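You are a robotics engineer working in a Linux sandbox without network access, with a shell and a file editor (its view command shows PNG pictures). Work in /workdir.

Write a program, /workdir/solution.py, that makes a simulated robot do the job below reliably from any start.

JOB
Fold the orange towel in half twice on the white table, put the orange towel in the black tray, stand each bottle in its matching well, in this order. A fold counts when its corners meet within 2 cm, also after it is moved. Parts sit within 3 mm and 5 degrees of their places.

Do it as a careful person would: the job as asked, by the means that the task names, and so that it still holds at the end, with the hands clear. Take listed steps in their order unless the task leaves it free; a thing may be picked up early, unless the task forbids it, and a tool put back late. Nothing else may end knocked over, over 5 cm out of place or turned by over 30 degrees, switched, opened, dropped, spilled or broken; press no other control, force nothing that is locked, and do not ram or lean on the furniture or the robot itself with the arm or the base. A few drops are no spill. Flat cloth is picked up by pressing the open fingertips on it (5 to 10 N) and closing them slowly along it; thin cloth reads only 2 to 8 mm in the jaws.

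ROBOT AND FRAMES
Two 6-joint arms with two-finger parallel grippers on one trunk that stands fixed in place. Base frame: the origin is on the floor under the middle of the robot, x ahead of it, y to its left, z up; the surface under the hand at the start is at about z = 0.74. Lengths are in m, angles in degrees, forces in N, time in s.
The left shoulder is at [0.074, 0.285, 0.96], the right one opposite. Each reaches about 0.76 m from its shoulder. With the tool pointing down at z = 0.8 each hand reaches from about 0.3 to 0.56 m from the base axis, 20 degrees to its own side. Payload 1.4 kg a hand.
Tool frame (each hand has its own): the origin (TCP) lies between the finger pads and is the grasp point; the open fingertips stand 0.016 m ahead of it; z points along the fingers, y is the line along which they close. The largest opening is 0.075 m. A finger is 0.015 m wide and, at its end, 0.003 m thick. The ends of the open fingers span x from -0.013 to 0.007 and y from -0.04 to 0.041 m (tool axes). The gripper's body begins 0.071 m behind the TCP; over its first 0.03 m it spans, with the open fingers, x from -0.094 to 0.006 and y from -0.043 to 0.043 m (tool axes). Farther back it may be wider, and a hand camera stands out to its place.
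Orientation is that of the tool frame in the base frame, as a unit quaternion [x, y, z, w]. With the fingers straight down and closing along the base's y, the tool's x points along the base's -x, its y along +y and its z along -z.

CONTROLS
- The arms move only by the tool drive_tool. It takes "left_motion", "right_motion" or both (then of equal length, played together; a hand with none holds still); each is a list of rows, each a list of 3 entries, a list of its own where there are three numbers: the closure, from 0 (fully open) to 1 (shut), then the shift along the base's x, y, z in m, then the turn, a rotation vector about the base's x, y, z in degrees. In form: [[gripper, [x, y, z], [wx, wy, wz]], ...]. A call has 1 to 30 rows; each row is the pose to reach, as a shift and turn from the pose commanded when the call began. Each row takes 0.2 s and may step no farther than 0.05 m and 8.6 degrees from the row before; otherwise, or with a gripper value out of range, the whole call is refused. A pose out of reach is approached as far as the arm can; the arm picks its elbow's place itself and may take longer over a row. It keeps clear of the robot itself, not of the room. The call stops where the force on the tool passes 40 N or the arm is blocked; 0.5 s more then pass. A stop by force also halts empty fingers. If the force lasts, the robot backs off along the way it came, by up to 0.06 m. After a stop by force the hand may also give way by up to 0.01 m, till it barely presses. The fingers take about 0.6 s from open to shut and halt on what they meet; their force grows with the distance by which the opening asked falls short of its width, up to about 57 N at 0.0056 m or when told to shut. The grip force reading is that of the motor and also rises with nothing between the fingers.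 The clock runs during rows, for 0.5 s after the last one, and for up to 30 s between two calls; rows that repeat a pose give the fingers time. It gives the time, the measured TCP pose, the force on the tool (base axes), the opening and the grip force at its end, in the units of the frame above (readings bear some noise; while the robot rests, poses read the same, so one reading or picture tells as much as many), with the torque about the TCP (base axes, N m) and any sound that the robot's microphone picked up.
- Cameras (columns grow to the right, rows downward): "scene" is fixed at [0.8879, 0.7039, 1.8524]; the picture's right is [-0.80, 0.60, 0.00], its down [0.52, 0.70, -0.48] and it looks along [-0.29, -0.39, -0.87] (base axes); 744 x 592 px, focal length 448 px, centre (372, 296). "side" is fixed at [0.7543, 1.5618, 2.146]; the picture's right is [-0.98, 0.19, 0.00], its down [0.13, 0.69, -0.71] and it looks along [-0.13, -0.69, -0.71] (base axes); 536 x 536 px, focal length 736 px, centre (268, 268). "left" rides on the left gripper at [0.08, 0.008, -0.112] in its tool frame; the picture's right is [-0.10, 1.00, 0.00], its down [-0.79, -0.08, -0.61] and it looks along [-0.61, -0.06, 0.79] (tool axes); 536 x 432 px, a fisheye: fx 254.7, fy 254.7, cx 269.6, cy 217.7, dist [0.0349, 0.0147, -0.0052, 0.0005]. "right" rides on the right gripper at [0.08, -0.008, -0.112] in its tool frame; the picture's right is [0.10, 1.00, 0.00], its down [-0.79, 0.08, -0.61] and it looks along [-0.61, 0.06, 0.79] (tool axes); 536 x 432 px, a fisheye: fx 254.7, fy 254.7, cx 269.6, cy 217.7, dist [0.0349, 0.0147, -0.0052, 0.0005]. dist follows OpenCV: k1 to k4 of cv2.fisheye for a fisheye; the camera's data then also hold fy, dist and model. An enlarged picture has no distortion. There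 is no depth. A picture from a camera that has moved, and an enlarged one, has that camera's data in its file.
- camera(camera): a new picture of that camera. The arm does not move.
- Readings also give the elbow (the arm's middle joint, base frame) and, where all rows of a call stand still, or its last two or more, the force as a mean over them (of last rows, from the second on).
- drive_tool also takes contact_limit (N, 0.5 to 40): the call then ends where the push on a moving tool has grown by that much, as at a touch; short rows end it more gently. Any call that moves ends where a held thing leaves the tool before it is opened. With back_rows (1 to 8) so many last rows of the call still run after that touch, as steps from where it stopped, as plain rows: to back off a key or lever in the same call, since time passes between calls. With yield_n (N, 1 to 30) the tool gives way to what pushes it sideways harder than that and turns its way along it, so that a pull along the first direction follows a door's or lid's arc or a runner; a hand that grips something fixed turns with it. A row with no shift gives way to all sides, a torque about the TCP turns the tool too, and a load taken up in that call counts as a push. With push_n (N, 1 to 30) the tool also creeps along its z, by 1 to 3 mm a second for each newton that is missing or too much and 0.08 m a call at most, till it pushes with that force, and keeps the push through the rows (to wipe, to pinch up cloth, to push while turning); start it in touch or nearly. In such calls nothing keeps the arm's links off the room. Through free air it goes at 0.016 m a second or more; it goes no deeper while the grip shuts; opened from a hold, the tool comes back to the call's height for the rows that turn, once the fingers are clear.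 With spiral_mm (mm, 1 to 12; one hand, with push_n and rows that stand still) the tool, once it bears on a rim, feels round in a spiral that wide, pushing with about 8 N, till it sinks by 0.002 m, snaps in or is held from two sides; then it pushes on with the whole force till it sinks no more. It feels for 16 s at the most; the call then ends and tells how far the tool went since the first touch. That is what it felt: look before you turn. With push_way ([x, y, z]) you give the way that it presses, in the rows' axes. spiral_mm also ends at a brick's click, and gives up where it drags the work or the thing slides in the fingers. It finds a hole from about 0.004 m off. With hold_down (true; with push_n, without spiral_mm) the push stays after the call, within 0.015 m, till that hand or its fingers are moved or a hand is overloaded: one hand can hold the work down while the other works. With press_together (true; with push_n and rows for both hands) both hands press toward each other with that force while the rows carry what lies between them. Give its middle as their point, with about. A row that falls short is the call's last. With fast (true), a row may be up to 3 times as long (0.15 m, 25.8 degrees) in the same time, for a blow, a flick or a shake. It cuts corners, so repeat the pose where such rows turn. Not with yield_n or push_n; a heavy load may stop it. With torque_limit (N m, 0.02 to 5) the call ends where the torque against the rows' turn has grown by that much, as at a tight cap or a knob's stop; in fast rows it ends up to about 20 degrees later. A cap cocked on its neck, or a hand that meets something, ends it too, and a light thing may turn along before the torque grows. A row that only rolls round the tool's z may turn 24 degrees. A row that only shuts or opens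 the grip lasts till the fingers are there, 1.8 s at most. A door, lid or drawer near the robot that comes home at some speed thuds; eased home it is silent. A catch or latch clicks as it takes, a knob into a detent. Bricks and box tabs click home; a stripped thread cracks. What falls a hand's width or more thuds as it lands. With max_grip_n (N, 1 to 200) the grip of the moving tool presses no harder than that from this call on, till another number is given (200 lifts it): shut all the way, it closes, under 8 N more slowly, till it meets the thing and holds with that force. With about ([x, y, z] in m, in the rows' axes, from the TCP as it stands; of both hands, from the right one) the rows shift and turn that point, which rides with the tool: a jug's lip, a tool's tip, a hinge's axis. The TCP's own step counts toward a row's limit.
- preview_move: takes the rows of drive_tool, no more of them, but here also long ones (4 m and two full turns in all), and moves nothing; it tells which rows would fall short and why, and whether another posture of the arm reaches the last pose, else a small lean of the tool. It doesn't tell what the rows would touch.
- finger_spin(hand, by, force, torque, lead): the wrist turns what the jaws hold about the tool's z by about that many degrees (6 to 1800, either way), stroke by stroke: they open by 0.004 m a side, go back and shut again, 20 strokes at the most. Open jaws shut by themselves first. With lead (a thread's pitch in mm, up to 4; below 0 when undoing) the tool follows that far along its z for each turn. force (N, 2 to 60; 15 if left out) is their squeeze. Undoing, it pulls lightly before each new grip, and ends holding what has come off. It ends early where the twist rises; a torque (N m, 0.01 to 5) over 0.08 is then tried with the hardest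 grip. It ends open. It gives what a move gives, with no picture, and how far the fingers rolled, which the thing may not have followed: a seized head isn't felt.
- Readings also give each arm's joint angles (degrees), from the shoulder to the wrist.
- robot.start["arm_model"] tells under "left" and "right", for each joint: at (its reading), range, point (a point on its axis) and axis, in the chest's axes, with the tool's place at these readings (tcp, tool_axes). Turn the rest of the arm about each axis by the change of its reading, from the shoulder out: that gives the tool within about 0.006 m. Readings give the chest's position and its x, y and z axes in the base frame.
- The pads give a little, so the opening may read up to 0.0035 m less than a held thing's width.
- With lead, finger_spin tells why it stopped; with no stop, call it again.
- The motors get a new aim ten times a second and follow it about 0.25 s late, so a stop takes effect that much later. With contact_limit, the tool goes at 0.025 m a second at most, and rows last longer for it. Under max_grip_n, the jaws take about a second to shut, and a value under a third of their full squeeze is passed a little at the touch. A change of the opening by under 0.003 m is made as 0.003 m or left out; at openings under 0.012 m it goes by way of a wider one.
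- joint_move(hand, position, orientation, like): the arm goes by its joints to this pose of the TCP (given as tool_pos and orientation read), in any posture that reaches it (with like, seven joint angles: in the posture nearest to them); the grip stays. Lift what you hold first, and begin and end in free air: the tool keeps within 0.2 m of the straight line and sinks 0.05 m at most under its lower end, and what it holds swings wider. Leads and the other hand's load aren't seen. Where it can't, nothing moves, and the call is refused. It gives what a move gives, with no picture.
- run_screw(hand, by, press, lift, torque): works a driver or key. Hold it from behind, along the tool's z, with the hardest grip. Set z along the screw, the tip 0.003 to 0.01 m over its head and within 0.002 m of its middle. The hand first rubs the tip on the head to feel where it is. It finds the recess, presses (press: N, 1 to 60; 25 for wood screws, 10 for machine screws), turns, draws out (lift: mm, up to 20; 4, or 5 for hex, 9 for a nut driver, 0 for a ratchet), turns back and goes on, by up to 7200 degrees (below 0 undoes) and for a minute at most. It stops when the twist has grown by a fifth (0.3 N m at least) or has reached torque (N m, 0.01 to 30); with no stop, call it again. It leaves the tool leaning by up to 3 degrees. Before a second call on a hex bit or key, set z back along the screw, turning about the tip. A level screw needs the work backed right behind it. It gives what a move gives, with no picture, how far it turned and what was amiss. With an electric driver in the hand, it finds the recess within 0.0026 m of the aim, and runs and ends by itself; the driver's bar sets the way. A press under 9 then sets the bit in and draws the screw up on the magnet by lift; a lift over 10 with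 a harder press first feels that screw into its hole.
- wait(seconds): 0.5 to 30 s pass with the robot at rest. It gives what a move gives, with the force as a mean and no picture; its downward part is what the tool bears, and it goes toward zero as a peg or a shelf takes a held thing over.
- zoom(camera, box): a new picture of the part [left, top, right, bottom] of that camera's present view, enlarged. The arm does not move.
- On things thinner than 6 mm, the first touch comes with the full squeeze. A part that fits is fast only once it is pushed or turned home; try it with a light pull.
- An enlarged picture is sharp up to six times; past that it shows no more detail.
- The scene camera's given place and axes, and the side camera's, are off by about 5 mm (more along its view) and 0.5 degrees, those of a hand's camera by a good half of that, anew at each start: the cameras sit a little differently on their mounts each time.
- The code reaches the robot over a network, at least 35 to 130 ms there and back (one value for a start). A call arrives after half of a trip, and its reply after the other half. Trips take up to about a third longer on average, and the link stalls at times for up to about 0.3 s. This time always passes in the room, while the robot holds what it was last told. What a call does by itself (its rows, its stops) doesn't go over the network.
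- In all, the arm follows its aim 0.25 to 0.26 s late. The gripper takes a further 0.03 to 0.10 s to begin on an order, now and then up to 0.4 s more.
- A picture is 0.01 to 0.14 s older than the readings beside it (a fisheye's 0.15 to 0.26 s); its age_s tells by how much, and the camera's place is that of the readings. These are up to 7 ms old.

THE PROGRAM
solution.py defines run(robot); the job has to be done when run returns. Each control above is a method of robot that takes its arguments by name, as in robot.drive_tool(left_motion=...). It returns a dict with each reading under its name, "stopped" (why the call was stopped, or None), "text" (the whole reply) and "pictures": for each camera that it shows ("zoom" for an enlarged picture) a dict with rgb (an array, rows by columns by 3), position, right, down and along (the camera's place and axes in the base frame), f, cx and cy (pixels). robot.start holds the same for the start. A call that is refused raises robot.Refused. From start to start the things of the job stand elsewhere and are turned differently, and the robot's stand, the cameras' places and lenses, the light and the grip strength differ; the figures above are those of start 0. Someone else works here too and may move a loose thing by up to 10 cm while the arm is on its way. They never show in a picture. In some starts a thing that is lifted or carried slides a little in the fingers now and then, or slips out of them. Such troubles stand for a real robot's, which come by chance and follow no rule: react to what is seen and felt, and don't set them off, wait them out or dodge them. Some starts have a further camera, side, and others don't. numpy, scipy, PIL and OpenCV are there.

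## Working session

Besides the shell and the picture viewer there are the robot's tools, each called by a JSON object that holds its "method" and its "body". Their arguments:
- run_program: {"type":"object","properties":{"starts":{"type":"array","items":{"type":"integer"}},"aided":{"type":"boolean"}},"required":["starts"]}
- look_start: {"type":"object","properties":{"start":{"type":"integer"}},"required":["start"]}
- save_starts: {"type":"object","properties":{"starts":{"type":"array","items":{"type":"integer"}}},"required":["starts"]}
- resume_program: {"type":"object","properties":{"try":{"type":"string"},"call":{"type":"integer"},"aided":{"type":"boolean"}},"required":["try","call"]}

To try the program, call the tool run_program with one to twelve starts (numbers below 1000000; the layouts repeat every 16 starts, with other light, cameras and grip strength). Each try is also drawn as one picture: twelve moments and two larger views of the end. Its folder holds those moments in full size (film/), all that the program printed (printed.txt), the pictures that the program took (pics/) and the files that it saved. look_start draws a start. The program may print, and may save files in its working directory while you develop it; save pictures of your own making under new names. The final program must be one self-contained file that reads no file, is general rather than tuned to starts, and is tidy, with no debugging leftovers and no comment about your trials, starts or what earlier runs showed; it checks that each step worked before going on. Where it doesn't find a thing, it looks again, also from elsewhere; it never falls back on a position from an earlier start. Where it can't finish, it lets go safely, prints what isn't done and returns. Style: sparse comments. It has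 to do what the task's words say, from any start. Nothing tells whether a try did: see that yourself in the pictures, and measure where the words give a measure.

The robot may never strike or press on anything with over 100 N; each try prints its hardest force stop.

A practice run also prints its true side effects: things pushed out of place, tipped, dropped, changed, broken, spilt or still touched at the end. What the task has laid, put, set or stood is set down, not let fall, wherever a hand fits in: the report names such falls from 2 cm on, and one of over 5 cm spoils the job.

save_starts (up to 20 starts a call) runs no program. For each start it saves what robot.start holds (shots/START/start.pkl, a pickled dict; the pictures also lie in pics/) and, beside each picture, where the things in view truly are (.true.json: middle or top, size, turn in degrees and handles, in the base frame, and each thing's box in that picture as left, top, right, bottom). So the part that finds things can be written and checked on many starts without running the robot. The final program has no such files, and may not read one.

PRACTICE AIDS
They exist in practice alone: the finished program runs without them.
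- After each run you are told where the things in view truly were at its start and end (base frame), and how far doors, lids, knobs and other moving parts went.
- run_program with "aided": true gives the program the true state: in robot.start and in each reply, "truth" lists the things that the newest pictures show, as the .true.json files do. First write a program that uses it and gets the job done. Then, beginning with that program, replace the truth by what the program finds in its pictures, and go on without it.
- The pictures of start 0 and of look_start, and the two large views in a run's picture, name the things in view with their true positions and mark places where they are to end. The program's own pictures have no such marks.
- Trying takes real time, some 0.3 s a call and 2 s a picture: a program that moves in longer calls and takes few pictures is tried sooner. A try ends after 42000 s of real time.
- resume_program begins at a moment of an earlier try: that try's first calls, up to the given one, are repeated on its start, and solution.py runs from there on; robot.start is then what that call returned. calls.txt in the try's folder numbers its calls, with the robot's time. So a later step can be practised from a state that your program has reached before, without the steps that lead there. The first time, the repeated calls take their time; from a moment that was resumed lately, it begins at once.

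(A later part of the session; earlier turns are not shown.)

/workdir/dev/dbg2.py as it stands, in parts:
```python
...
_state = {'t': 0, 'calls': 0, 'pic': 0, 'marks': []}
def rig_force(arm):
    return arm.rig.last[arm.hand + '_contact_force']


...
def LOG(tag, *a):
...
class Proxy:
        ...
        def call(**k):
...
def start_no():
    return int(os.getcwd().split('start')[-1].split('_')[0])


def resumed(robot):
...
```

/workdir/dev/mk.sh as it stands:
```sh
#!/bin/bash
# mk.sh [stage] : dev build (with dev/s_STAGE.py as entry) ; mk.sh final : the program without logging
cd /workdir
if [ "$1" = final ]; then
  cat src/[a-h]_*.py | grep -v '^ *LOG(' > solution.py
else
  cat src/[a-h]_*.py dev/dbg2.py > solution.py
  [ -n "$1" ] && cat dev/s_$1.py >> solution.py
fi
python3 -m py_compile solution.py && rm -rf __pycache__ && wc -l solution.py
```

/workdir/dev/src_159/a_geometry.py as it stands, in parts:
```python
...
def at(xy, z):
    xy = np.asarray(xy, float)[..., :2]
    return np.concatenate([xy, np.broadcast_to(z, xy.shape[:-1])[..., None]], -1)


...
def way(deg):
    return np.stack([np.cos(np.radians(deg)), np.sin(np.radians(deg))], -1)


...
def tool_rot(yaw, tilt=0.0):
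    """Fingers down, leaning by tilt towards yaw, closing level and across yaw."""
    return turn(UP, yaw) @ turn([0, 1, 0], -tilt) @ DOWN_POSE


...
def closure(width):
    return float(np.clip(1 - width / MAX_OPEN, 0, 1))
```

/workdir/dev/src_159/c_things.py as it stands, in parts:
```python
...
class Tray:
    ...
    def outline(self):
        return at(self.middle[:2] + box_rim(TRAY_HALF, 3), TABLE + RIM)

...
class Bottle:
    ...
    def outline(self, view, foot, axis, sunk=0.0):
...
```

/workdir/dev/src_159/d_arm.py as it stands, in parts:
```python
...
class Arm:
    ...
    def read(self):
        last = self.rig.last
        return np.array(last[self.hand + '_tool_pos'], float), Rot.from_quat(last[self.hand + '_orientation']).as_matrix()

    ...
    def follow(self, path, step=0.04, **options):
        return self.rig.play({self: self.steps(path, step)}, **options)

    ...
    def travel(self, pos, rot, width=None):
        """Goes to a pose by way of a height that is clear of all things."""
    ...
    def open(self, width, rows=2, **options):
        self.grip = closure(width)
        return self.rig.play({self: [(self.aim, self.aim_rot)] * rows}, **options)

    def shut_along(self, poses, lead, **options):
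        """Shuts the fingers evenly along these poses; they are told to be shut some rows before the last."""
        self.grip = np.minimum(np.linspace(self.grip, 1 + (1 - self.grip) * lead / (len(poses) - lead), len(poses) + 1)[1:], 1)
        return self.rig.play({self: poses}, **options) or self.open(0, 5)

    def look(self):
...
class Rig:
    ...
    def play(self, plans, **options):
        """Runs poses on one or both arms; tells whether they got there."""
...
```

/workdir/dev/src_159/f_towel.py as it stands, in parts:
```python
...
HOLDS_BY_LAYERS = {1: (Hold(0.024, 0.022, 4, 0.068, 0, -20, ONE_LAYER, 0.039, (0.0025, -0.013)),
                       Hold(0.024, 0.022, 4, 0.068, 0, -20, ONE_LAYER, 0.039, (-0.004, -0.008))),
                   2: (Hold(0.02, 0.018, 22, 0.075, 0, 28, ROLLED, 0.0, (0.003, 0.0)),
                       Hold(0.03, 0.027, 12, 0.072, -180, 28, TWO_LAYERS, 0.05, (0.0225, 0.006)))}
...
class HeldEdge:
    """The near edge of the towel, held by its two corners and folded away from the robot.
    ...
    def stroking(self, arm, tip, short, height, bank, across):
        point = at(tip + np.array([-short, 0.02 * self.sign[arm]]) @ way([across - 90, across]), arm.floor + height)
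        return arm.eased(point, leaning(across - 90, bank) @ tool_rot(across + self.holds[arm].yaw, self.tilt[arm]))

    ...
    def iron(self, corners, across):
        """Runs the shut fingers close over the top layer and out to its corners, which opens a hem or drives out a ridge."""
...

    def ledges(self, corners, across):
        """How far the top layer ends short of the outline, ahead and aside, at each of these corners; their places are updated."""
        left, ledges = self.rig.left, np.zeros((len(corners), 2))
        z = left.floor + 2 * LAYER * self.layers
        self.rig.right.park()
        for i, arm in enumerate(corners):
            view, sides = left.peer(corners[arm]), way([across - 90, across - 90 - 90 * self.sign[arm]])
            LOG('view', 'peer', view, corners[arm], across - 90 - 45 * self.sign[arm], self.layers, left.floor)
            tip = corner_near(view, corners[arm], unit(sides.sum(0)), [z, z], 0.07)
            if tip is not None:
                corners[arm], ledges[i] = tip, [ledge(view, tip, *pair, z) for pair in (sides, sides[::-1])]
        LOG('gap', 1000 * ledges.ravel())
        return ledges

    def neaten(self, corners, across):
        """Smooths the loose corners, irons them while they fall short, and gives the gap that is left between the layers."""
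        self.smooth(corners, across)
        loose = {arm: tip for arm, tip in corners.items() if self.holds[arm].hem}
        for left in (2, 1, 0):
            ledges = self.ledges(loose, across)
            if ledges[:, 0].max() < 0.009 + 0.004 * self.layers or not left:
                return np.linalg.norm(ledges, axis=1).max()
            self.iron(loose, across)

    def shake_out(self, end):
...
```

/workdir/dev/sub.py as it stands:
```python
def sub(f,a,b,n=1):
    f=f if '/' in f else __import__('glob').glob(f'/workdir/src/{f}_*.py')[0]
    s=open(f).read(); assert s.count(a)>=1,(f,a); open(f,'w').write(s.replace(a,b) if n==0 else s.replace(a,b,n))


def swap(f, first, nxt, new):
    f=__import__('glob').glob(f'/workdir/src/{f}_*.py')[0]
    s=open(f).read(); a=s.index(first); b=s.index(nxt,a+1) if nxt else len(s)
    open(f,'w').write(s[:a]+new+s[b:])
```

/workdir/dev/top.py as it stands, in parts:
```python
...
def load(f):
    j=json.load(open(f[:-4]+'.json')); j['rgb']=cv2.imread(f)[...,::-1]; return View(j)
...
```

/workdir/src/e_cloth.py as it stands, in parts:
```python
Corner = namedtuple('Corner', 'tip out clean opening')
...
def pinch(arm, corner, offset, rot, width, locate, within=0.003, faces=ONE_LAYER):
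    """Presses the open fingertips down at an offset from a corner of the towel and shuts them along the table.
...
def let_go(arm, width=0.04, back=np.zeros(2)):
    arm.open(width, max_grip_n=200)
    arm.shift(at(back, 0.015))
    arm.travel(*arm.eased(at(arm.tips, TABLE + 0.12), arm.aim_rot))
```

```bash
cd /workdir && cat dev/sub.py && head -20 src/a_geometry.py && cat > /tmp/e.py <<'EOF'
exec(open('dev/sub.py').read())
sub('d', '''        """Shuts the fingers evenly along these poses; they are told to be shut some rows before the last."""
        self.grip = np.minimum(np.linspace(self.grip, 1 + (1 - self.grip) * lead / (len(poses) - lead), len(poses) + 1)[1:], 1)
        return self.rig.play({self: poses}, **options) or self.open(0, 5)
''', '''        """Shuts the fingers evenly along these poses, some rows ahead of the last; it goes on where shifting cloth has ended the call."""
        grips = np.minimum(np.linspace(self.grip, 1 + (1 - self.grip) * lead / (len(poses) - lead), len(poses) + 1)[1:], 1)
        for _ in range(3):
            self.grip = grips
            shut = self.follow(poses, **options)
            if 'left the tool' not in self.rig.last['text']:
                break
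            done = np.searchsorted(grips, closure(self.width) - 0.04)
            poses, grips = poses[done:done + 1] * 3 + poses[done:], np.concatenate([[closure(self.width)] * 3, grips[done:]])
        return shut or self.open(0, 5)
''')
sub('f', '''    def ledges(self, corners, across):''', '''    def draw_out(self, tip, ledges, across):
        """Pinches up the top layer alone, close behind its left corner, and draws it out to the outline."""
        arm, sides = self.rig.left, way([across - 90, across])
        floor, spot = arm.floor, Corner(tip - (ledges + [0.02, 0.04]) @ sides, sides[0], 0.0, 180.0)
        for width in (0.028, 0.034):
            try:
                pinch(arm, spot, np.zeros(2), tool_rot(across - 90, 10), width, None, 1)
                arm.follow([(arm.aim + at(share * ledges @ sides, rise), arm.aim_rot) for share, rise in ((0, 0.008), (1, 0.008), (1, -0.004))], 0.01)
                LOG('snap', self.rig, at(spot.tip, 0.77), 0.1)
                break
            except Setback:
                continue
            finally:
                let_go(arm)
                arm.floor = floor

    def ledges(self, corners, across):''')
sub('f', '''            if ledges[:, 0].max() < 0.009 + 0.004 * self.layers or not left:
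                return np.linalg.norm(ledges, axis=1).max()
            self.iron(loose, across)
''', '''            if ledges[:, 0].max() < 0.013 or not left:
                return np.linalg.norm(ledges, axis=1).max()
            if self.layers == 1:
                self.iron(loose, across)
            else:
                self.draw_out(*loose.values(), ledges[0], across)
''')
EOF
python3 /tmp/e.py && cat > dev/s_np.py <<'EOF'



import glob, re


def earlier(run):
    d = f'/workdir/runs/{run}_start{start_no()}'
    want = 2
    P = [pickle.load(open(f, 'rb'))['args'] for f in sorted(glob.glob(d + '/peer_*.pkl'), key=lambda f: int(f.split('_')[-1][:-4]))]
    P = [p for p in P if p[2] == want][:2]
    L = open(d + '/log.txt').read().split('] gap')[want - 1]
    return want, P[0][0], P[-1][0], P[0][1] + (135 if run < 159 else 45), float(re.findall(r'touch right floor (\S+)', L)[-1]), P[0][3]


def stage(robot):
    rig, tray = resumed(robot)
    _state['most'] = 120
    layers, r, l, across, rig.right.floor, rig.left.floor = earlier(151 if start_no() < 220 else 159)
    e = HeldEdge.__new__(HeldEdge)
    e.rig, e.tray, e.layers, e.sign, e.thick = rig, tray, 2, {rig.right: 1, rig.left: -1}, 0.009
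    e.holds, e.tilt = dict(zip(e.sign, HOLDS_BY_LAYERS[2])), {rig.left: 28}
    e.smooth = lambda *a: None
    LOG('across', across, l)
    e.neaten({rig.left: l}, across)
EOF
bash dev/mk.sh np; grep -n "gap" runs/159_start227/log.txt | cut -c1-150;  grep -n "gap" runs/159_start226/log.txt | cut -c1-150
```

```text
def sub(f,a,b,n=1):
    f=f if '/' in f else __import__('glob').glob(f'/workdir/src/{f}_*.py')[0]
    s=open(f).read(); assert s.count(a)>=1,(f,a); open(f,'w').write(s.replace(a,b) if n==0 else s.replace(a,b,n))


def swap(f, first, nxt, new):
    f=__import__('glob').glob(f'/workdir/src/{f}_*.py')[0]
    s=open(f).read(); a=s.index(first); b=s.index(nxt,a+1) if nxt else len(s)
    open(f,'w').write(s[:a]+new+s[b:])
"""Folds a towel twice, lays it in the tray and stands the bottles in their wells."""
import contextlib
import copy
import functools
import itertools
import math
from collections import namedtuple

import cv2
import numpy as np
from scipy.optimize import least_squares
from scipy.spatial.transform import Rotation as Rot

TABLE = 0.74
MAX_OPEN = 0.075
UP = np.array([0.0, 0.0, 1.0])
DOWN_POSE = np.diag([-1.0, 1.0, -1.0])
TIPS = np.array([0.0, 0.0, 0.016])
TIP_HALF = 0.0035
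PLATE = np.array([0.163, 0.44, 0.885])
2239 solution.py
69:[169 p39] gap [ 1.5  0.   2.  13. ] ((469 90 743) (-1 -3 15) (465 445 743) (-3 -15 10))
106:[238 p58] gap [31.5  0. ] (ALL 37 (457 242 743) ((2 1 6) (-3 1 15) (-35 -1 25)))
108:[245 p59] gap [32.5  0. ] (ALL 37 (457 242 743) ((2 1 6) (-3 1 15) (-35 -1 25)))
110:[252 p60] gap [30.5  0. ] (ALL 36 (457 242 743) ((2 1 6) (-3 1 15) (-34 -1 25)))
322:    undone += ['make the corners of the towel meet'] * (towel.gap > 0.022)
97:[247 p52] gap [ 0.   0.   0.  16.5] ((460 178 748) (2 -11 11) (446 529 743) (24 -20 4))
137:[331 p74] gap [ 3.5 15. ] (ALL 33 (427 365 743) ((-23 -16 0) (-15 -8 4) (9 -23 12)))
314:    undone += ['make the corners of the towel meet'] * (towel.gap > 0.022)
```

{"method": "resume_program", "body": {"try": "151_start198", "call": 233, "aided": true}}

```text
start 198: the program ran to its end; ended at 432 s after 61 calls; force stops 0; side effects: none; picture: runs/163_start198/film.png
truly, at the start (base frame, m): orange towel middle [0.469, 0.289, 0.76], its own corners [[0.447, 0.352, 0.743], [0.341, 0.279, 0.743], [0.599, 0.153, 0.746], [0.488, 0.399, 0.746]], 35% lying open; white table top [0.6, 0.065, 0.74], turned -90.0 degrees; black tray top [0.42, -0.158, 0.744], turned -90.0 degrees; glaze bottle middle [0.252, -0.382, 0.795], turned -143.0 degrees; polish bottle middle [0.349, -0.343, 0.795], turned -166.0 degrees; sealant bottle middle [0.665, -0.273, 0.79], turned 138.0 degrees; compound bottle middle [0.419, -0.407, 0.79], turned -111.0 degrees; wax bottle middle [0.562, -0.37, 0.785], turned 127.0 degrees; black tray middle [0.42, -0.125, 0.755], turned -90.0 degrees
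truly, at the end (base frame, m): orange towel middle [0.356, 0.142, 0.752], its own corners [[0.43, 0.233, 0.754], [0.427, 0.237, 0.749], [0.427, 0.234, 0.743], [0.428, 0.228, 0.766]], 26% lying open; white table top [0.6, 0.065, 0.74], turned -90.0 degrees; black tray top [0.42, -0.158, 0.744], turned -90.0 degrees; glaze bottle middle [0.252, -0.382, 0.795], turned -143.0 degrees; polish bottle middle [0.349, -0.343, 0.795], turned -166.0 degrees; sealant bottle middle [0.665, -0.273, 0.79], turned 138.0 degrees; compound bottle middle [0.419, -0.407, 0.79], turned -111.0 degrees; wax bottle middle [0.562, -0.37, 0.785], turned 127.0 degrees; black tray middle [0.42, -0.125, 0.755], turned -90.0 degrees
```

{"method": "resume_program", "body": {"try": "159_start227", "call": 238, "aided": true}}

```text
start 227: the program ran to its end; ended at 404 s after 33 calls; force stops 0; side effects: none; picture: runs/164_start227/film.png
truly, at the start (base frame, m): orange towel middle [0.486, 0.254, 0.76], its own corners [[0.396, 0.308, 0.743], [0.38, 0.19, 0.743], [0.67, 0.215, 0.745], [0.472, 0.356, 0.745]], 33% lying open; white table top [0.6, 0.065, 0.74], turned -90.0 degrees; black tray top [0.42, -0.158, 0.744], turned -90.0 degrees; glaze bottle middle [0.506, -0.456, 0.795], turned -60.0 degrees; polish bottle middle [0.4, -0.482, 0.795], turned 138.0 degrees; sealant bottle middle [0.682, -0.286, 0.79], turned 160.0 degrees; compound bottle middle [0.368, -0.352, 0.79], turned 158.0 degrees; wax bottle middle [0.59, -0.333, 0.785], turned 37.0 degrees; black tray middle [0.42, -0.125, 0.755], turned -90.0 degrees
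truly, at the end (base frame, m): orange towel middle [0.378, 0.155, 0.753], its own corners [[0.449, 0.25, 0.758], [0.455, 0.248, 0.749], [0.453, 0.248, 0.743], [0.419, 0.229, 0.761]], 26% lying open; white table top [0.6, 0.065, 0.74], turned -90.0 degrees; black tray top [0.42, -0.158, 0.744], turned -90.0 degrees; glaze bottle middle [0.506, -0.456, 0.795], turned -60.0 degrees; polish bottle middle [0.4, -0.482, 0.795], turned 138.0 degrees; sealant bottle middle [0.682, -0.286, 0.79], turned 160.0 degrees; compound bottle middle [0.368, -0.352, 0.79], turned 158.0 degrees; wax bottle middle [0.59, -0.333, 0.785], turned 37.0 degrees; black tray middle [0.42, -0.125, 0.755], turned -90.0 degrees
```

```bash
cd /workdir; cut -c1-170 runs/163_start198/log.txt runs/164_start227/log.txt; ls runs/163_start198/pics runs/164_start227/pics; cat dev/p.py
```

```text
[0 p0] across 93.9392 [0.4184 0.2287]
[4 p1] mount left [-0.1 -0.9  7.2] 1.0000
   raw [[428, 234, 759], [427, 239, 751], [427, 236, 743], [391, 225, 766]]
[4 p1] gap [36.5  1.5] (ALL 39 (427 236 743) ((0 3 8) (1 -2 16) (-36 -11 23)))
[8 p2] hover left [0. 0.]
[10 p2] touch left floor 0.7508 miss [-1.3097 -0.5559] True (-4.5000 0.9000 14.3000)
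[11 p2] call left  [ 3.9  0.8 18.1] 1.1000 stopped in row 9 (left hand): the held thing left the tool; the commanded pose is now the measured one
[12 p2] shut left [ 3.6 -1.8  0.4] (-2.4000 2.5000 12.4000)
[13 p2] held left 0.0000
[20 p3] hover left [0. 0.]
[22 p3] touch left floor 0.7505 miss [-0.4829 -0.7284] True (-4.8000 2.1000 16.5000)
[23 p3] call left  [ 3.7 -1.2 17.8] 0.7000 stopped in row 4 (left hand): the held thing left the tool; the commanded pose is now the measured one
[24 p3] shut left [4.2 0.5 0.8] (-1.8000 -0.3000 12.3000)
[25 p3] held left 0.0000
   raw [[429, 232, 756], [427, 237, 749], [427, 234, 743], [397, 223, 764]]
[32 p4] gap [34.5  0.5] (ALL 33 (427 234 743) ((0 3 6) (2 -2 13) (-30 -11 21)))
[36 p5] hover left [0. 0.]
[38 p5] touch left floor 0.7504 miss [-1.9 -2. ] True (-3.8000 1.6000 16.4000)
[39 p5] shut left [3.7 1.  1.1] (-1.9000 0.9000 12.7000)
[40 p5] held left 0.0000
[47 p6] hover left [0. 0.]
[49 p6] touch left floor 0.7504 miss [-0.9644 -1.2419] True (-4.1000 2.0000 16.4000)
[50 p6] shut left [2.2 1.8 1. ] (-2.2000 2.3000 12.4000)
[51 p6] held left 0.0042
   raw [[430, 232, 755], [427, 237, 749], [427, 234, 743], [429, 212, 764]]
[53 p7] snap ALL 25 (427 234 743) ((0 3 6) (3 -2 12) (2 -22 21))
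   raw [[430, 233, 754], [427, 237, 749], [427, 234, 743], [428, 228, 766]]
[60 p8] gap [4.5 4.5] (ALL 9 (427 234 743) ((0 3 6) (3 -1 11) (1 -6 23)))
[60 p8] end 432.2000
[0 p0] across 91.2764 [0.4434 0.2519]
[4 p1] mount left [ 4.8  2.6 -5.3] 0.9667
   raw [[454, 243, 758], [459, 243, 749], [457, 242, 743], [422, 241, 768]]
[4 p1] gap [32.5  0. ] (ALL 37 (457 242 743) ((2 1 6) (-3 1 15) (-35 -1 25)))
[8 p2] hover left [0. 0.]
[10 p2] touch left floor 0.7478 miss [-0.7 -1.8] True (-3.4000 -0.2000 13.6000)
[11 p2] shut left [1.9 1.4 0.8] (-1.6000 1.8000 10.4000)
[12 p2] held left 0.0000
[19 p3] hover left [0. 0.]
[21 p3] touch left floor 0.7484 miss [-0.1  2.2] True (-3.1000 1.7000 12.1000)
[22 p3] shut left [ 3.6 -5.8  0.1] (-3.5000 0.4000 10.8000)
[23 p3] held left 0.0029
   raw [[449, 250, 757], [455, 248, 749], [453, 248, 743], [419, 228, 761]]
[25 p4] snap ALL 41 (453 248 743) ((2 0 6) (-4 2 14) (-34 -20 18))
   raw [[449, 250, 758], [455, 248, 749], [453, 248, 743], [419, 229, 761]]
[32 p5] gap [ 0.  24.5] (ALL 41 (453 248 743) ((2 0 6) (-4 2 15) (-34 -19 18)))
[32 p5] end 404.3000
runs/163_start198/pics:
271_left.json
271_left.png
276_left.json
276_left.png
280_left.json
280_left.png
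293_left.json
293_left.png
306_left.json
306_left.png
310_left.json
310_left.png
322_left.json
322_left.png
328_zoom.json
328_zoom.png
336_left.json
336_left.png

runs/164_start227/pics:
277_left.json
277_left.png
282_left.json
282_left.png
287_left.json
287_left.png
298_left.json
298_left.png
305_zoom.json
305_zoom.png
312_left.json
312_left.png
# p.py cols width RUN:START n n a-b ... : montage of pictures by ordinal
exec(open('/workdir/dev/off.py').read())
ims=[]
for a in sys.argv[3:]:
    if ':' in a: P,name=pics(a),a; continue
    r=[int(v) for v in a.split('-')]
    for n in range(r[0],min(r[-1]+1,len(P))):
        im=np.ascontiguousarray(cv2.imread(P[n])[...,::-1]); w=int(sys.argv[2])
        im=cv2.resize(im,(w,im.shape[0]*w//im.shape[1]),interpolation=cv2.INTER_AREA)
        cv2.putText(im,f'{name} p{n}',(3,14),0,.5,(0,255,255),1); ims.append(im)
save(ims,int(sys.argv[1]))
```

```bash
cd /workdir && python3 - <<'EOF'
import cv2,numpy as np,glob
fs=[f'runs/164_start227/pics/{n}.png' for n in ('282_left','298_left','305_zoom','312_left')]+[f'runs/163_start198/pics/{n}.png' for n in ('276_left','306_left','328_zoom','336_left')]
ims=[cv2.resize(cv2.imread(f),(480,387)) for f in fs]
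cv2.imwrite('/tmp/m.png',np.vstack([np.hstack(ims[:4]),np.hstack(ims[4:])]))
EOF
```

```text
(no output)
```

View /tmp/m.png

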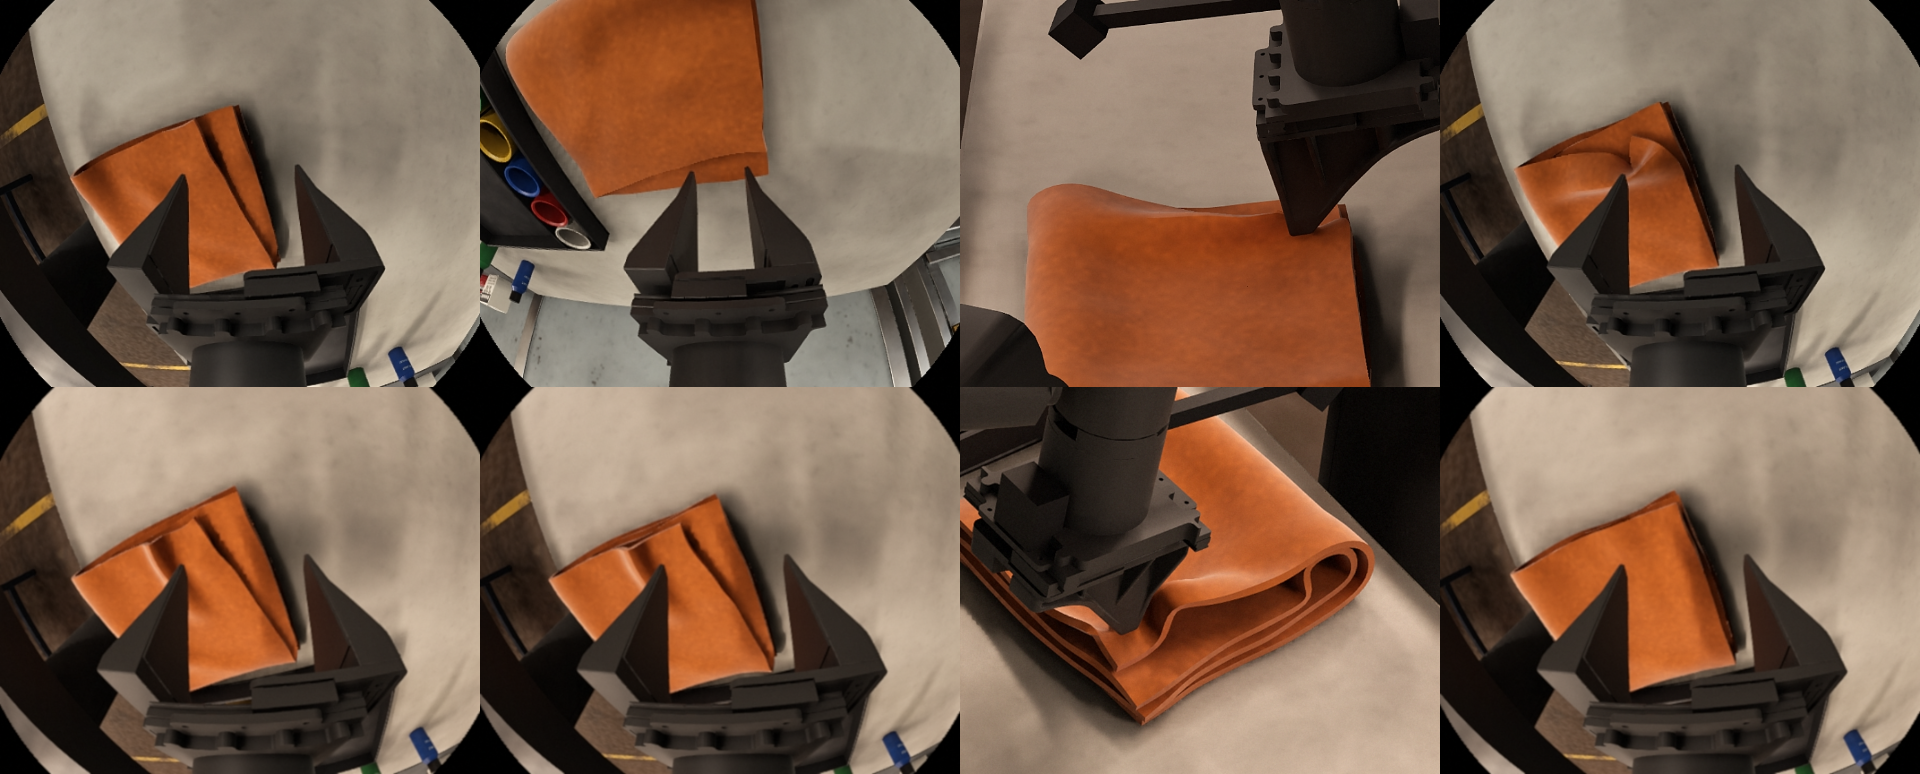

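```bash
cd /workdir && cat > /tmp/e.py <<'EOF'
exec(open('dev/sub.py').read())
swap('f', '    def draw_out(', '    def ledges(', '''    def inch(self, tip, short, across):
        """Pins the lower layers with one fingertip and closes the other one towards it, which slides the top layer out."""
        arm, ahead = self.rig.left, way(across - 90)
        pin = max(short - 0.02, 0.005)
        wide, narrow = short - pin + 0.012, 0.012
        pose = lambda width, height: self.stroking(arm, tip + sag, pin + width / 2, height, 0, across)
        sag = np.zeros(2)
        arm.travel(*pose(wide, 0.08), wide)
        arm.follow([pose(wide, 0.04)], 0.01)
        sag = (arm.aim - arm.pos)[:2]
        arm.follow([pose(wide, -0.004)], 0.008)
        LOG('inch', 1000 * (arm.tips - at(tip, arm.floor)), arm.width, rig_force(arm))
        LOG('snap', self.rig, at(tip, 0.77), 0.1)
        widths = np.concatenate([np.linspace(wide, narrow, 7)[1:], [narrow] * 3])
        arm.grip = closure(widths)
        arm.follow([pose(width, -0.004) for width in widths])
        LOG('inch', 1000 * (arm.tips - at(tip, arm.floor)), arm.width, rig_force(arm))
        LOG('snap', self.rig, at(tip, 0.77), 0.1)
        arm.follow([pose(narrow, 0.03), pose(narrow, 0.1)], 0.02)

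''')
sub('f', 'self.draw_out(*loose.values(), ledges[0], across)', 'self.inch(*loose.values(), ledges[0, 0], across)')
sub('f', 'for left in (2, 1, 0):\n            ledges', 'for left in (4, 3, 2, 1, 0):\n            ledges')
EOF
cp src/f_towel.py dev/f_towel_drawout.py; python3 /tmp/e.py; grep -n -A3 "def closure" src/a*.py; bash dev/mk.sh np
```

```text
92:def closure(width):
93-    return float(np.clip(1 - width / MAX_OPEN, 0, 1))
94-
95-
2243 solution.py
```

```bash
cd /workdir && sed -i 's/    return float(np.clip(1 - width \/ MAX_OPEN, 0, 1))/    return np.clip(1 - width \/ MAX_OPEN, 0, 1)/' src/a_geometry.py && bash dev/mk.sh np
```

```text
2243 solution.py
```

{"method": "resume_program", "body": {"try": "159_start227", "call": 238, "aided": true}}

```text
start 227: the program ran to its end; ended at 428 s after 49 calls; force stops 0; side effects: none; picture: runs/165_start227/film.png
truly, at the start (base frame, m): orange towel middle [0.486, 0.254, 0.76], its own corners [[0.396, 0.308, 0.743], [0.38, 0.19, 0.743], [0.67, 0.215, 0.745], [0.472, 0.356, 0.745]], 33% lying open; white table top [0.6, 0.065, 0.74], turned -90.0 degrees; black tray top [0.42, -0.158, 0.744], turned -90.0 degrees; glaze bottle middle [0.506, -0.456, 0.795], turned -60.0 degrees; polish bottle middle [0.4, -0.482, 0.795], turned 138.0 degrees; sealant bottle middle [0.682, -0.286, 0.79], turned 160.0 degrees; compound bottle middle [0.368, -0.352, 0.79], turned 158.0 degrees; wax bottle middle [0.59, -0.333, 0.785], turned 37.0 degrees; black tray middle [0.42, -0.125, 0.755], turned -90.0 degrees
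truly, at the end (base frame, m): orange towel middle [0.401, 0.156, 0.752], its own corners [[0.504, 0.222, 0.758], [0.508, 0.218, 0.749], [0.506, 0.219, 0.743], [0.478, 0.229, 0.768]], 27% lying open; white table top [0.6, 0.065, 0.74], turned -90.0 degrees; black tray top [0.42, -0.158, 0.744], turned -90.0 degrees; glaze bottle middle [0.506, -0.456, 0.795], turned -60.0 degrees; polish bottle middle [0.4, -0.482, 0.795], turned 138.0 degrees; sealant bottle middle [0.682, -0.286, 0.79], turned 160.0 degrees; compound bottle middle [0.368, -0.352, 0.79], turned 158.0 degrees; wax bottle middle [0.59, -0.333, 0.785], turned 37.0 degrees; black tray middle [0.42, -0.125, 0.755], turned -90.0 degrees
```

```bash
cd /workdir && cat > dev/q.py <<'EOF'
# q.py DIR cols [a-b]: montage of a run's pictures
import cv2,numpy as np,glob,sys
fs=sorted(glob.glob(f'/workdir/runs/{sys.argv[1]}*/pics/*.png'),key=lambda f:int(f.split('/')[-1].split('_')[0]))
if len(sys.argv)>3: a,b=map(int,sys.argv[3].split('-')); fs=fs[a:b+1]
c=int(sys.argv[2]); ims=[cv2.resize(cv2.imread(f),(400,322)) for f in fs]; ims+=[ims[0]*0]*(-len(ims)%c)
cv2.imwrite('/tmp/m.png',np.vstack([np.hstack(ims[i:i+c]) for i in range(0,len(ims),c)]))
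EOF
grep -v raw runs/165*/log.txt | cut -c1-150; python3 dev/q.py 165 3 0-8
```

```text
[0 p0] across 91.2764 [0.4434 0.2519]
[4 p1] mount left [ 5.1  2.5 -5.7] 0.9667
[4 p1] gap [32.5  0. ] (ALL 37 (457 242 743) ((2 1 6) (-3 1 15) (-35 -1 25)))
[7 p1] inch [-26.2 -20.2   9.1] 0.0322 (-5.0000 1.1000 12.0000)
[8 p2] snap ALL 36 (457 242 742) ((2 1 4) (-2 1 7) (-34 -1 11))
[9 p2] inch [-25.9 -23.    9.7] 0.0115 (-2.8000 1.8000 9.4000)
[10 p3] snap ALL 32 (464 239 743) ((2 0 6) (-30 -1 10) (-8 2 20))
[15 p4] gap [27.5  0. ] (ALL 34 (467 238 743) ((2 0 6) (-2 1 16) (-32 1 23)))
[18 p4] inch [-19.9 -21.2  10.5] 0.0321 (-2.4000 0.3000 8.5000)
[19 p5] snap ALL 33 (469 237 742) ((2 -1 5) (-4 2 8) (-31 0 12))
[20 p5] call left  [-6.9 -2.  19.5] 2.4000 stopped in row 7 (left hand): the held thing left the tool; the commanded pose is now the measured one
[20 p5] inch [-21.3 -23.5  15.7] 0.0108 (-0.7000 -0.4000 2.3000)
[21 p6] snap ALL 35 (478 233 743) ((2 0 6) (-33 3 16) (-5 3 17))
[26 p7] gap [25.  0.] (ALL 33 (480 232 743) ((2 0 6) (-2 3 16) (-31 4 24)))
[29 p7] inch [-18.3 -20.9   9.3] 0.0322 (-1.7000 2.0000 11.0000)
[30 p8] snap ALL 32 (480 232 742) ((2 0 5) (-2 3 8) (-30 3 13))
[31 p8] inch [-15.7 -23.3   9. ] 0.0111 (-4.3000 0.9000 10.9000)
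[32 p9] snap ALL 35 (492 227 743) ((3 -1 6) (-31 6 12) (-9 4 19))
[37 p10] gap [24.5  0. ] (ALL 33 (493 226 743) ((2 0 6) (-2 3 16) (-30 7 25)))
[40 p10] inch [-19.1 -20.4   9.5] 0.0315 (-3.1000 1.3000 10.6000)
[41 p11] snap ALL 31 (493 226 742) ((2 0 5) (-2 3 8) (-28 6 13))
[42 p11] inch [-15.7 -23.3   9. ] 0.0116 (-4.2000 1.4000 9.4000)
[43 p12] snap ALL 30 (503 222 743) ((3 -2 6) (-26 4 13) (-8 3 18))
[48 p13] gap [26.  0.] (ALL 32 (506 219 743) ((2 -1 6) (-2 3 15) (-28 10 25)))
[48 p13] end 427.9000
```

View /tmp/m.png

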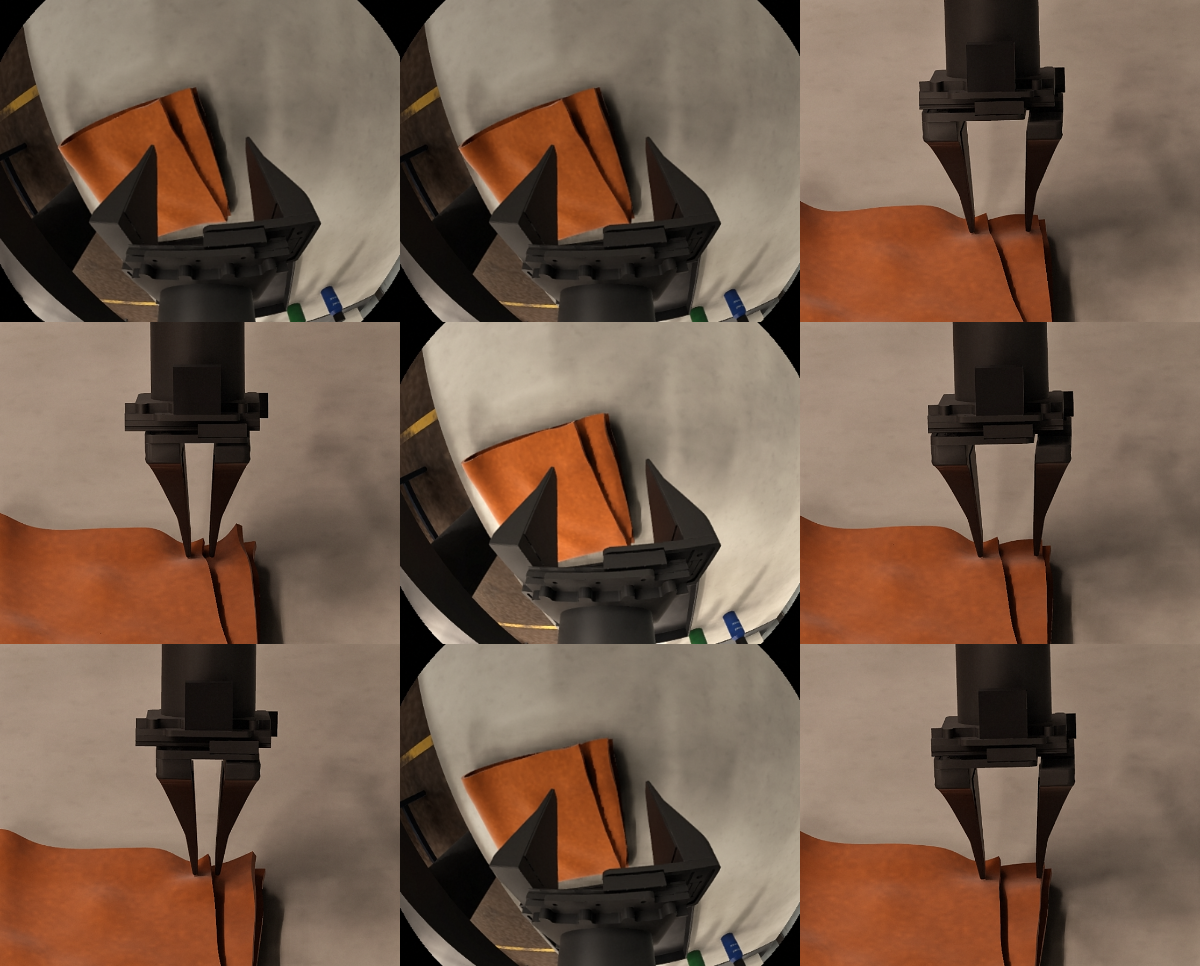

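```bash
cd /workdir && cp dev/f_towel_drawout.py src/f_towel.py && cat > /tmp/e.py <<'EOF'
exec(open('dev/sub.py').read())
swap('f', '    def draw_out(', '    def ledges(', '''    def draw_out(self, tip, ledges, across):
        """Pinches up the top layer alone, close behind its left corner, and carries that out to the outline."""
        arm, sides = self.rig.left, way([across - 90, across])
        floor, spot = arm.floor, Corner(tip - (ledges + [0.018, 0.038]) @ sides, sides[0], 0.0, 180.0)
        legs = (ledges * 0, 0.025), (ledges + [0.004, 0.01], 0.025), (ledges + [0, 0.002], -0.002)
        for width in (0.034, 0.04):
            try:
                pinch(arm, spot, np.zeros(2), tool_rot(across - 90, 10), width, None, 1)
                arm.follow([(arm.aim + at(shift @ sides, rise), arm.aim_rot) for shift, rise in legs], 0.01)
                LOG('snap', self.rig, at(spot.tip, 0.77), 0.1)
                break
            except Setback:
                continue
            finally:
                let_go(arm)
                arm.floor = floor

''')
EOF
python3 /tmp/e.py; bash dev/mk.sh np
```

```text
2240 solution.py
```

{"method": "resume_program", "body": {"try": "159_start227", "call": 238, "aided": true}}

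```text
start 227: the program ran to its end; ended at 418 s after 39 calls; force stops 0; side effects: none; picture: runs/166_start227/film.png
truly, at the start (base frame, m): orange towel middle [0.486, 0.254, 0.76], its own corners [[0.396, 0.308, 0.743], [0.38, 0.19, 0.743], [0.67, 0.215, 0.745], [0.472, 0.356, 0.745]], 33% lying open; white table top [0.6, 0.065, 0.74], turned -90.0 degrees; black tray top [0.42, -0.158, 0.744], turned -90.0 degrees; glaze bottle middle [0.506, -0.456, 0.795], turned -60.0 degrees; polish bottle middle [0.4, -0.482, 0.795], turned 138.0 degrees; sealant bottle middle [0.682, -0.286, 0.79], turned 160.0 degrees; compound bottle middle [0.368, -0.352, 0.79], turned 158.0 degrees; wax bottle middle [0.59, -0.333, 0.785], turned 37.0 degrees; black tray middle [0.42, -0.125, 0.755], turned -90.0 degrees
truly, at the end (base frame, m): orange towel middle [0.395, 0.177, 0.755], its own corners [[0.455, 0.262, 0.753], [0.473, 0.251, 0.749], [0.472, 0.25, 0.743], [0.47, 0.243, 0.768]], 25% lying open; white table top [0.6, 0.065, 0.74], turned -90.0 degrees; black tray top [0.42, -0.158, 0.744], turned -90.0 degrees; glaze bottle middle [0.506, -0.456, 0.795], turned -60.0 degrees; polish bottle middle [0.4, -0.482, 0.795], turned 138.0 degrees; sealant bottle middle [0.682, -0.286, 0.79], turned 160.0 degrees; compound bottle middle [0.368, -0.352, 0.79], turned 158.0 degrees; wax bottle middle [0.59, -0.333, 0.785], turned 37.0 degrees; black tray middle [0.42, -0.125, 0.755], turned -90.0 degrees
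```

{"method": "resume_program", "body": {"try": "151_start198", "call": 233, "aided": true}}

```text
start 198: the program ran to its end; ended at 400 s after 39 calls; force stops 0; side effects: none; picture: runs/167_start198/film.png
truly, at the start (base frame, m): orange towel middle [0.469, 0.289, 0.76], its own corners [[0.447, 0.352, 0.743], [0.341, 0.279, 0.743], [0.599, 0.153, 0.746], [0.488, 0.399, 0.746]], 35% lying open; white table top [0.6, 0.065, 0.74], turned -90.0 degrees; black tray top [0.42, -0.158, 0.744], turned -90.0 degrees; glaze bottle middle [0.252, -0.382, 0.795], turned -143.0 degrees; polish bottle middle [0.349, -0.343, 0.795], turned -166.0 degrees; sealant bottle middle [0.665, -0.273, 0.79], turned 138.0 degrees; compound bottle middle [0.419, -0.407, 0.79], turned -111.0 degrees; wax bottle middle [0.562, -0.37, 0.785], turned 127.0 degrees; black tray middle [0.42, -0.125, 0.755], turned -90.0 degrees
truly, at the end (base frame, m): orange towel middle [0.358, 0.152, 0.754], its own corners [[0.426, 0.24, 0.754], [0.424, 0.244, 0.748], [0.423, 0.24, 0.743], [0.413, 0.227, 0.76]], 25% lying open; white table top [0.6, 0.065, 0.74], turned -90.0 degrees; black tray top [0.42, -0.158, 0.744], turned -90.0 degrees; glaze bottle middle [0.252, -0.382, 0.795], turned -143.0 degrees; polish bottle middle [0.349, -0.343, 0.795], turned -166.0 degrees; sealant bottle middle [0.665, -0.273, 0.79], turned 138.0 degrees; compound bottle middle [0.419, -0.407, 0.79], turned -111.0 degrees; wax bottle middle [0.562, -0.37, 0.785], turned 127.0 degrees; black tray middle [0.42, -0.125, 0.755], turned -90.0 degrees
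```

```bash
cd /workdir; cat runs/16[67]*/log.txt | grep -v -E "raw|hover|mount" | cut -c1-150
```

```text
[0 p0] across 91.2764 [0.4434 0.2519]
[4 p1] gap [32.5  0. ] (ALL 37 (457 242 743) ((2 1 6) (-3 1 15) (-35 -1 25)))
[10 p2] touch left floor 0.7479 miss [-0.9284 -0.7648] True (-1.9000 1.4000 13.5000)
[11 p2] shut left [ 5.1 -0.9  1.4] (-2.0000 0.6000 10.1000)
[12 p2] held left 0.0057
[14 p3] snap ALL 34 (466 249 743) ((-28 8 5) (1 1 6) (-13 -22 26))
[21 p4] gap [21.  0.] (ALL 30 (438 257 743) ((28 -8 0) (29 -7 6) (9 -13 28)))
[27 p5] touch left floor 0.7477 miss [ 0.1436 -1.3035] True (-3.8000 1.2000 12.2000)
[28 p5] shut left [ 1.7 -2.2  0.5] (-0.8000 0.4000 11.6000)
[29 p5] held left 0.0085
[31 p6] snap ALL 31 (471 250 743) ((1 1 6) (-27 2 13) (-8 -22 26))
[38 p7] gap [13.  44.5] (ALL 24 (472 250 743) ((1 1 6) (-17 12 10) (-2 -7 25)))
[38 p7] end 418.0000
[0 p0] across 93.9392 [0.4184 0.2287]
[4 p1] gap [37.   1.5] (ALL 39 (427 236 743) ((0 3 8) (1 -2 16) (-36 -11 23)))
[10 p2] touch left floor 0.7509 miss [-0.9099  0.604 ] True (-2.8000 2.7000 15.3000)
[11 p2] shut left [4.8 0.1 1.5] (-2.3000 2.1000 11.3000)
[12 p2] held left 0.0039
[14 p3] snap ALL 22 (424 238 743) ((0 3 7) (2 -1 15) (-1 -19 26))
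[21 p4] gap [13.5  8.5] (ALL 16 (424 238 743) ((1 3 6) (2 -1 12) (-5 -12 19)))
[27 p5] touch left floor 0.7517 miss [-1.8 -0.3] True (-3.8000 1.4000 12.2000)
[28 p5] shut left [ 5.7 -2.7 -0.2] (-2.6000 1.1000 11.6000)
[29 p5] held left 0.0034
[31 p6] snap ALL 25 (423 240 743) ((1 4 6) (3 0 11) (-12 -17 16))
[38 p7] gap [3.5 0. ] (ALL 20 (423 240 743) ((1 4 5) (3 0 11) (-10 -13 17)))
[38 p7] end 400.3000
```

```bash
cd /workdir && python3 - <<'EOF'
import cv2,numpy as np,glob
rows=[]
for r in ('166','167'):
    fs=sorted(glob.glob(f'runs/{r}*/pics/*.png'))
    rows.append(np.hstack([cv2.resize(cv2.imread(fs[i]) if 'zoom' in fs[i] else cv2.imread(fs[i])[40:300,50:373],(450,363)) for i in (3,4,6,7)]))
cv2.imwrite('/tmp/m.png',np.vstack(rows))
EOF
```

```text
(no output)
```

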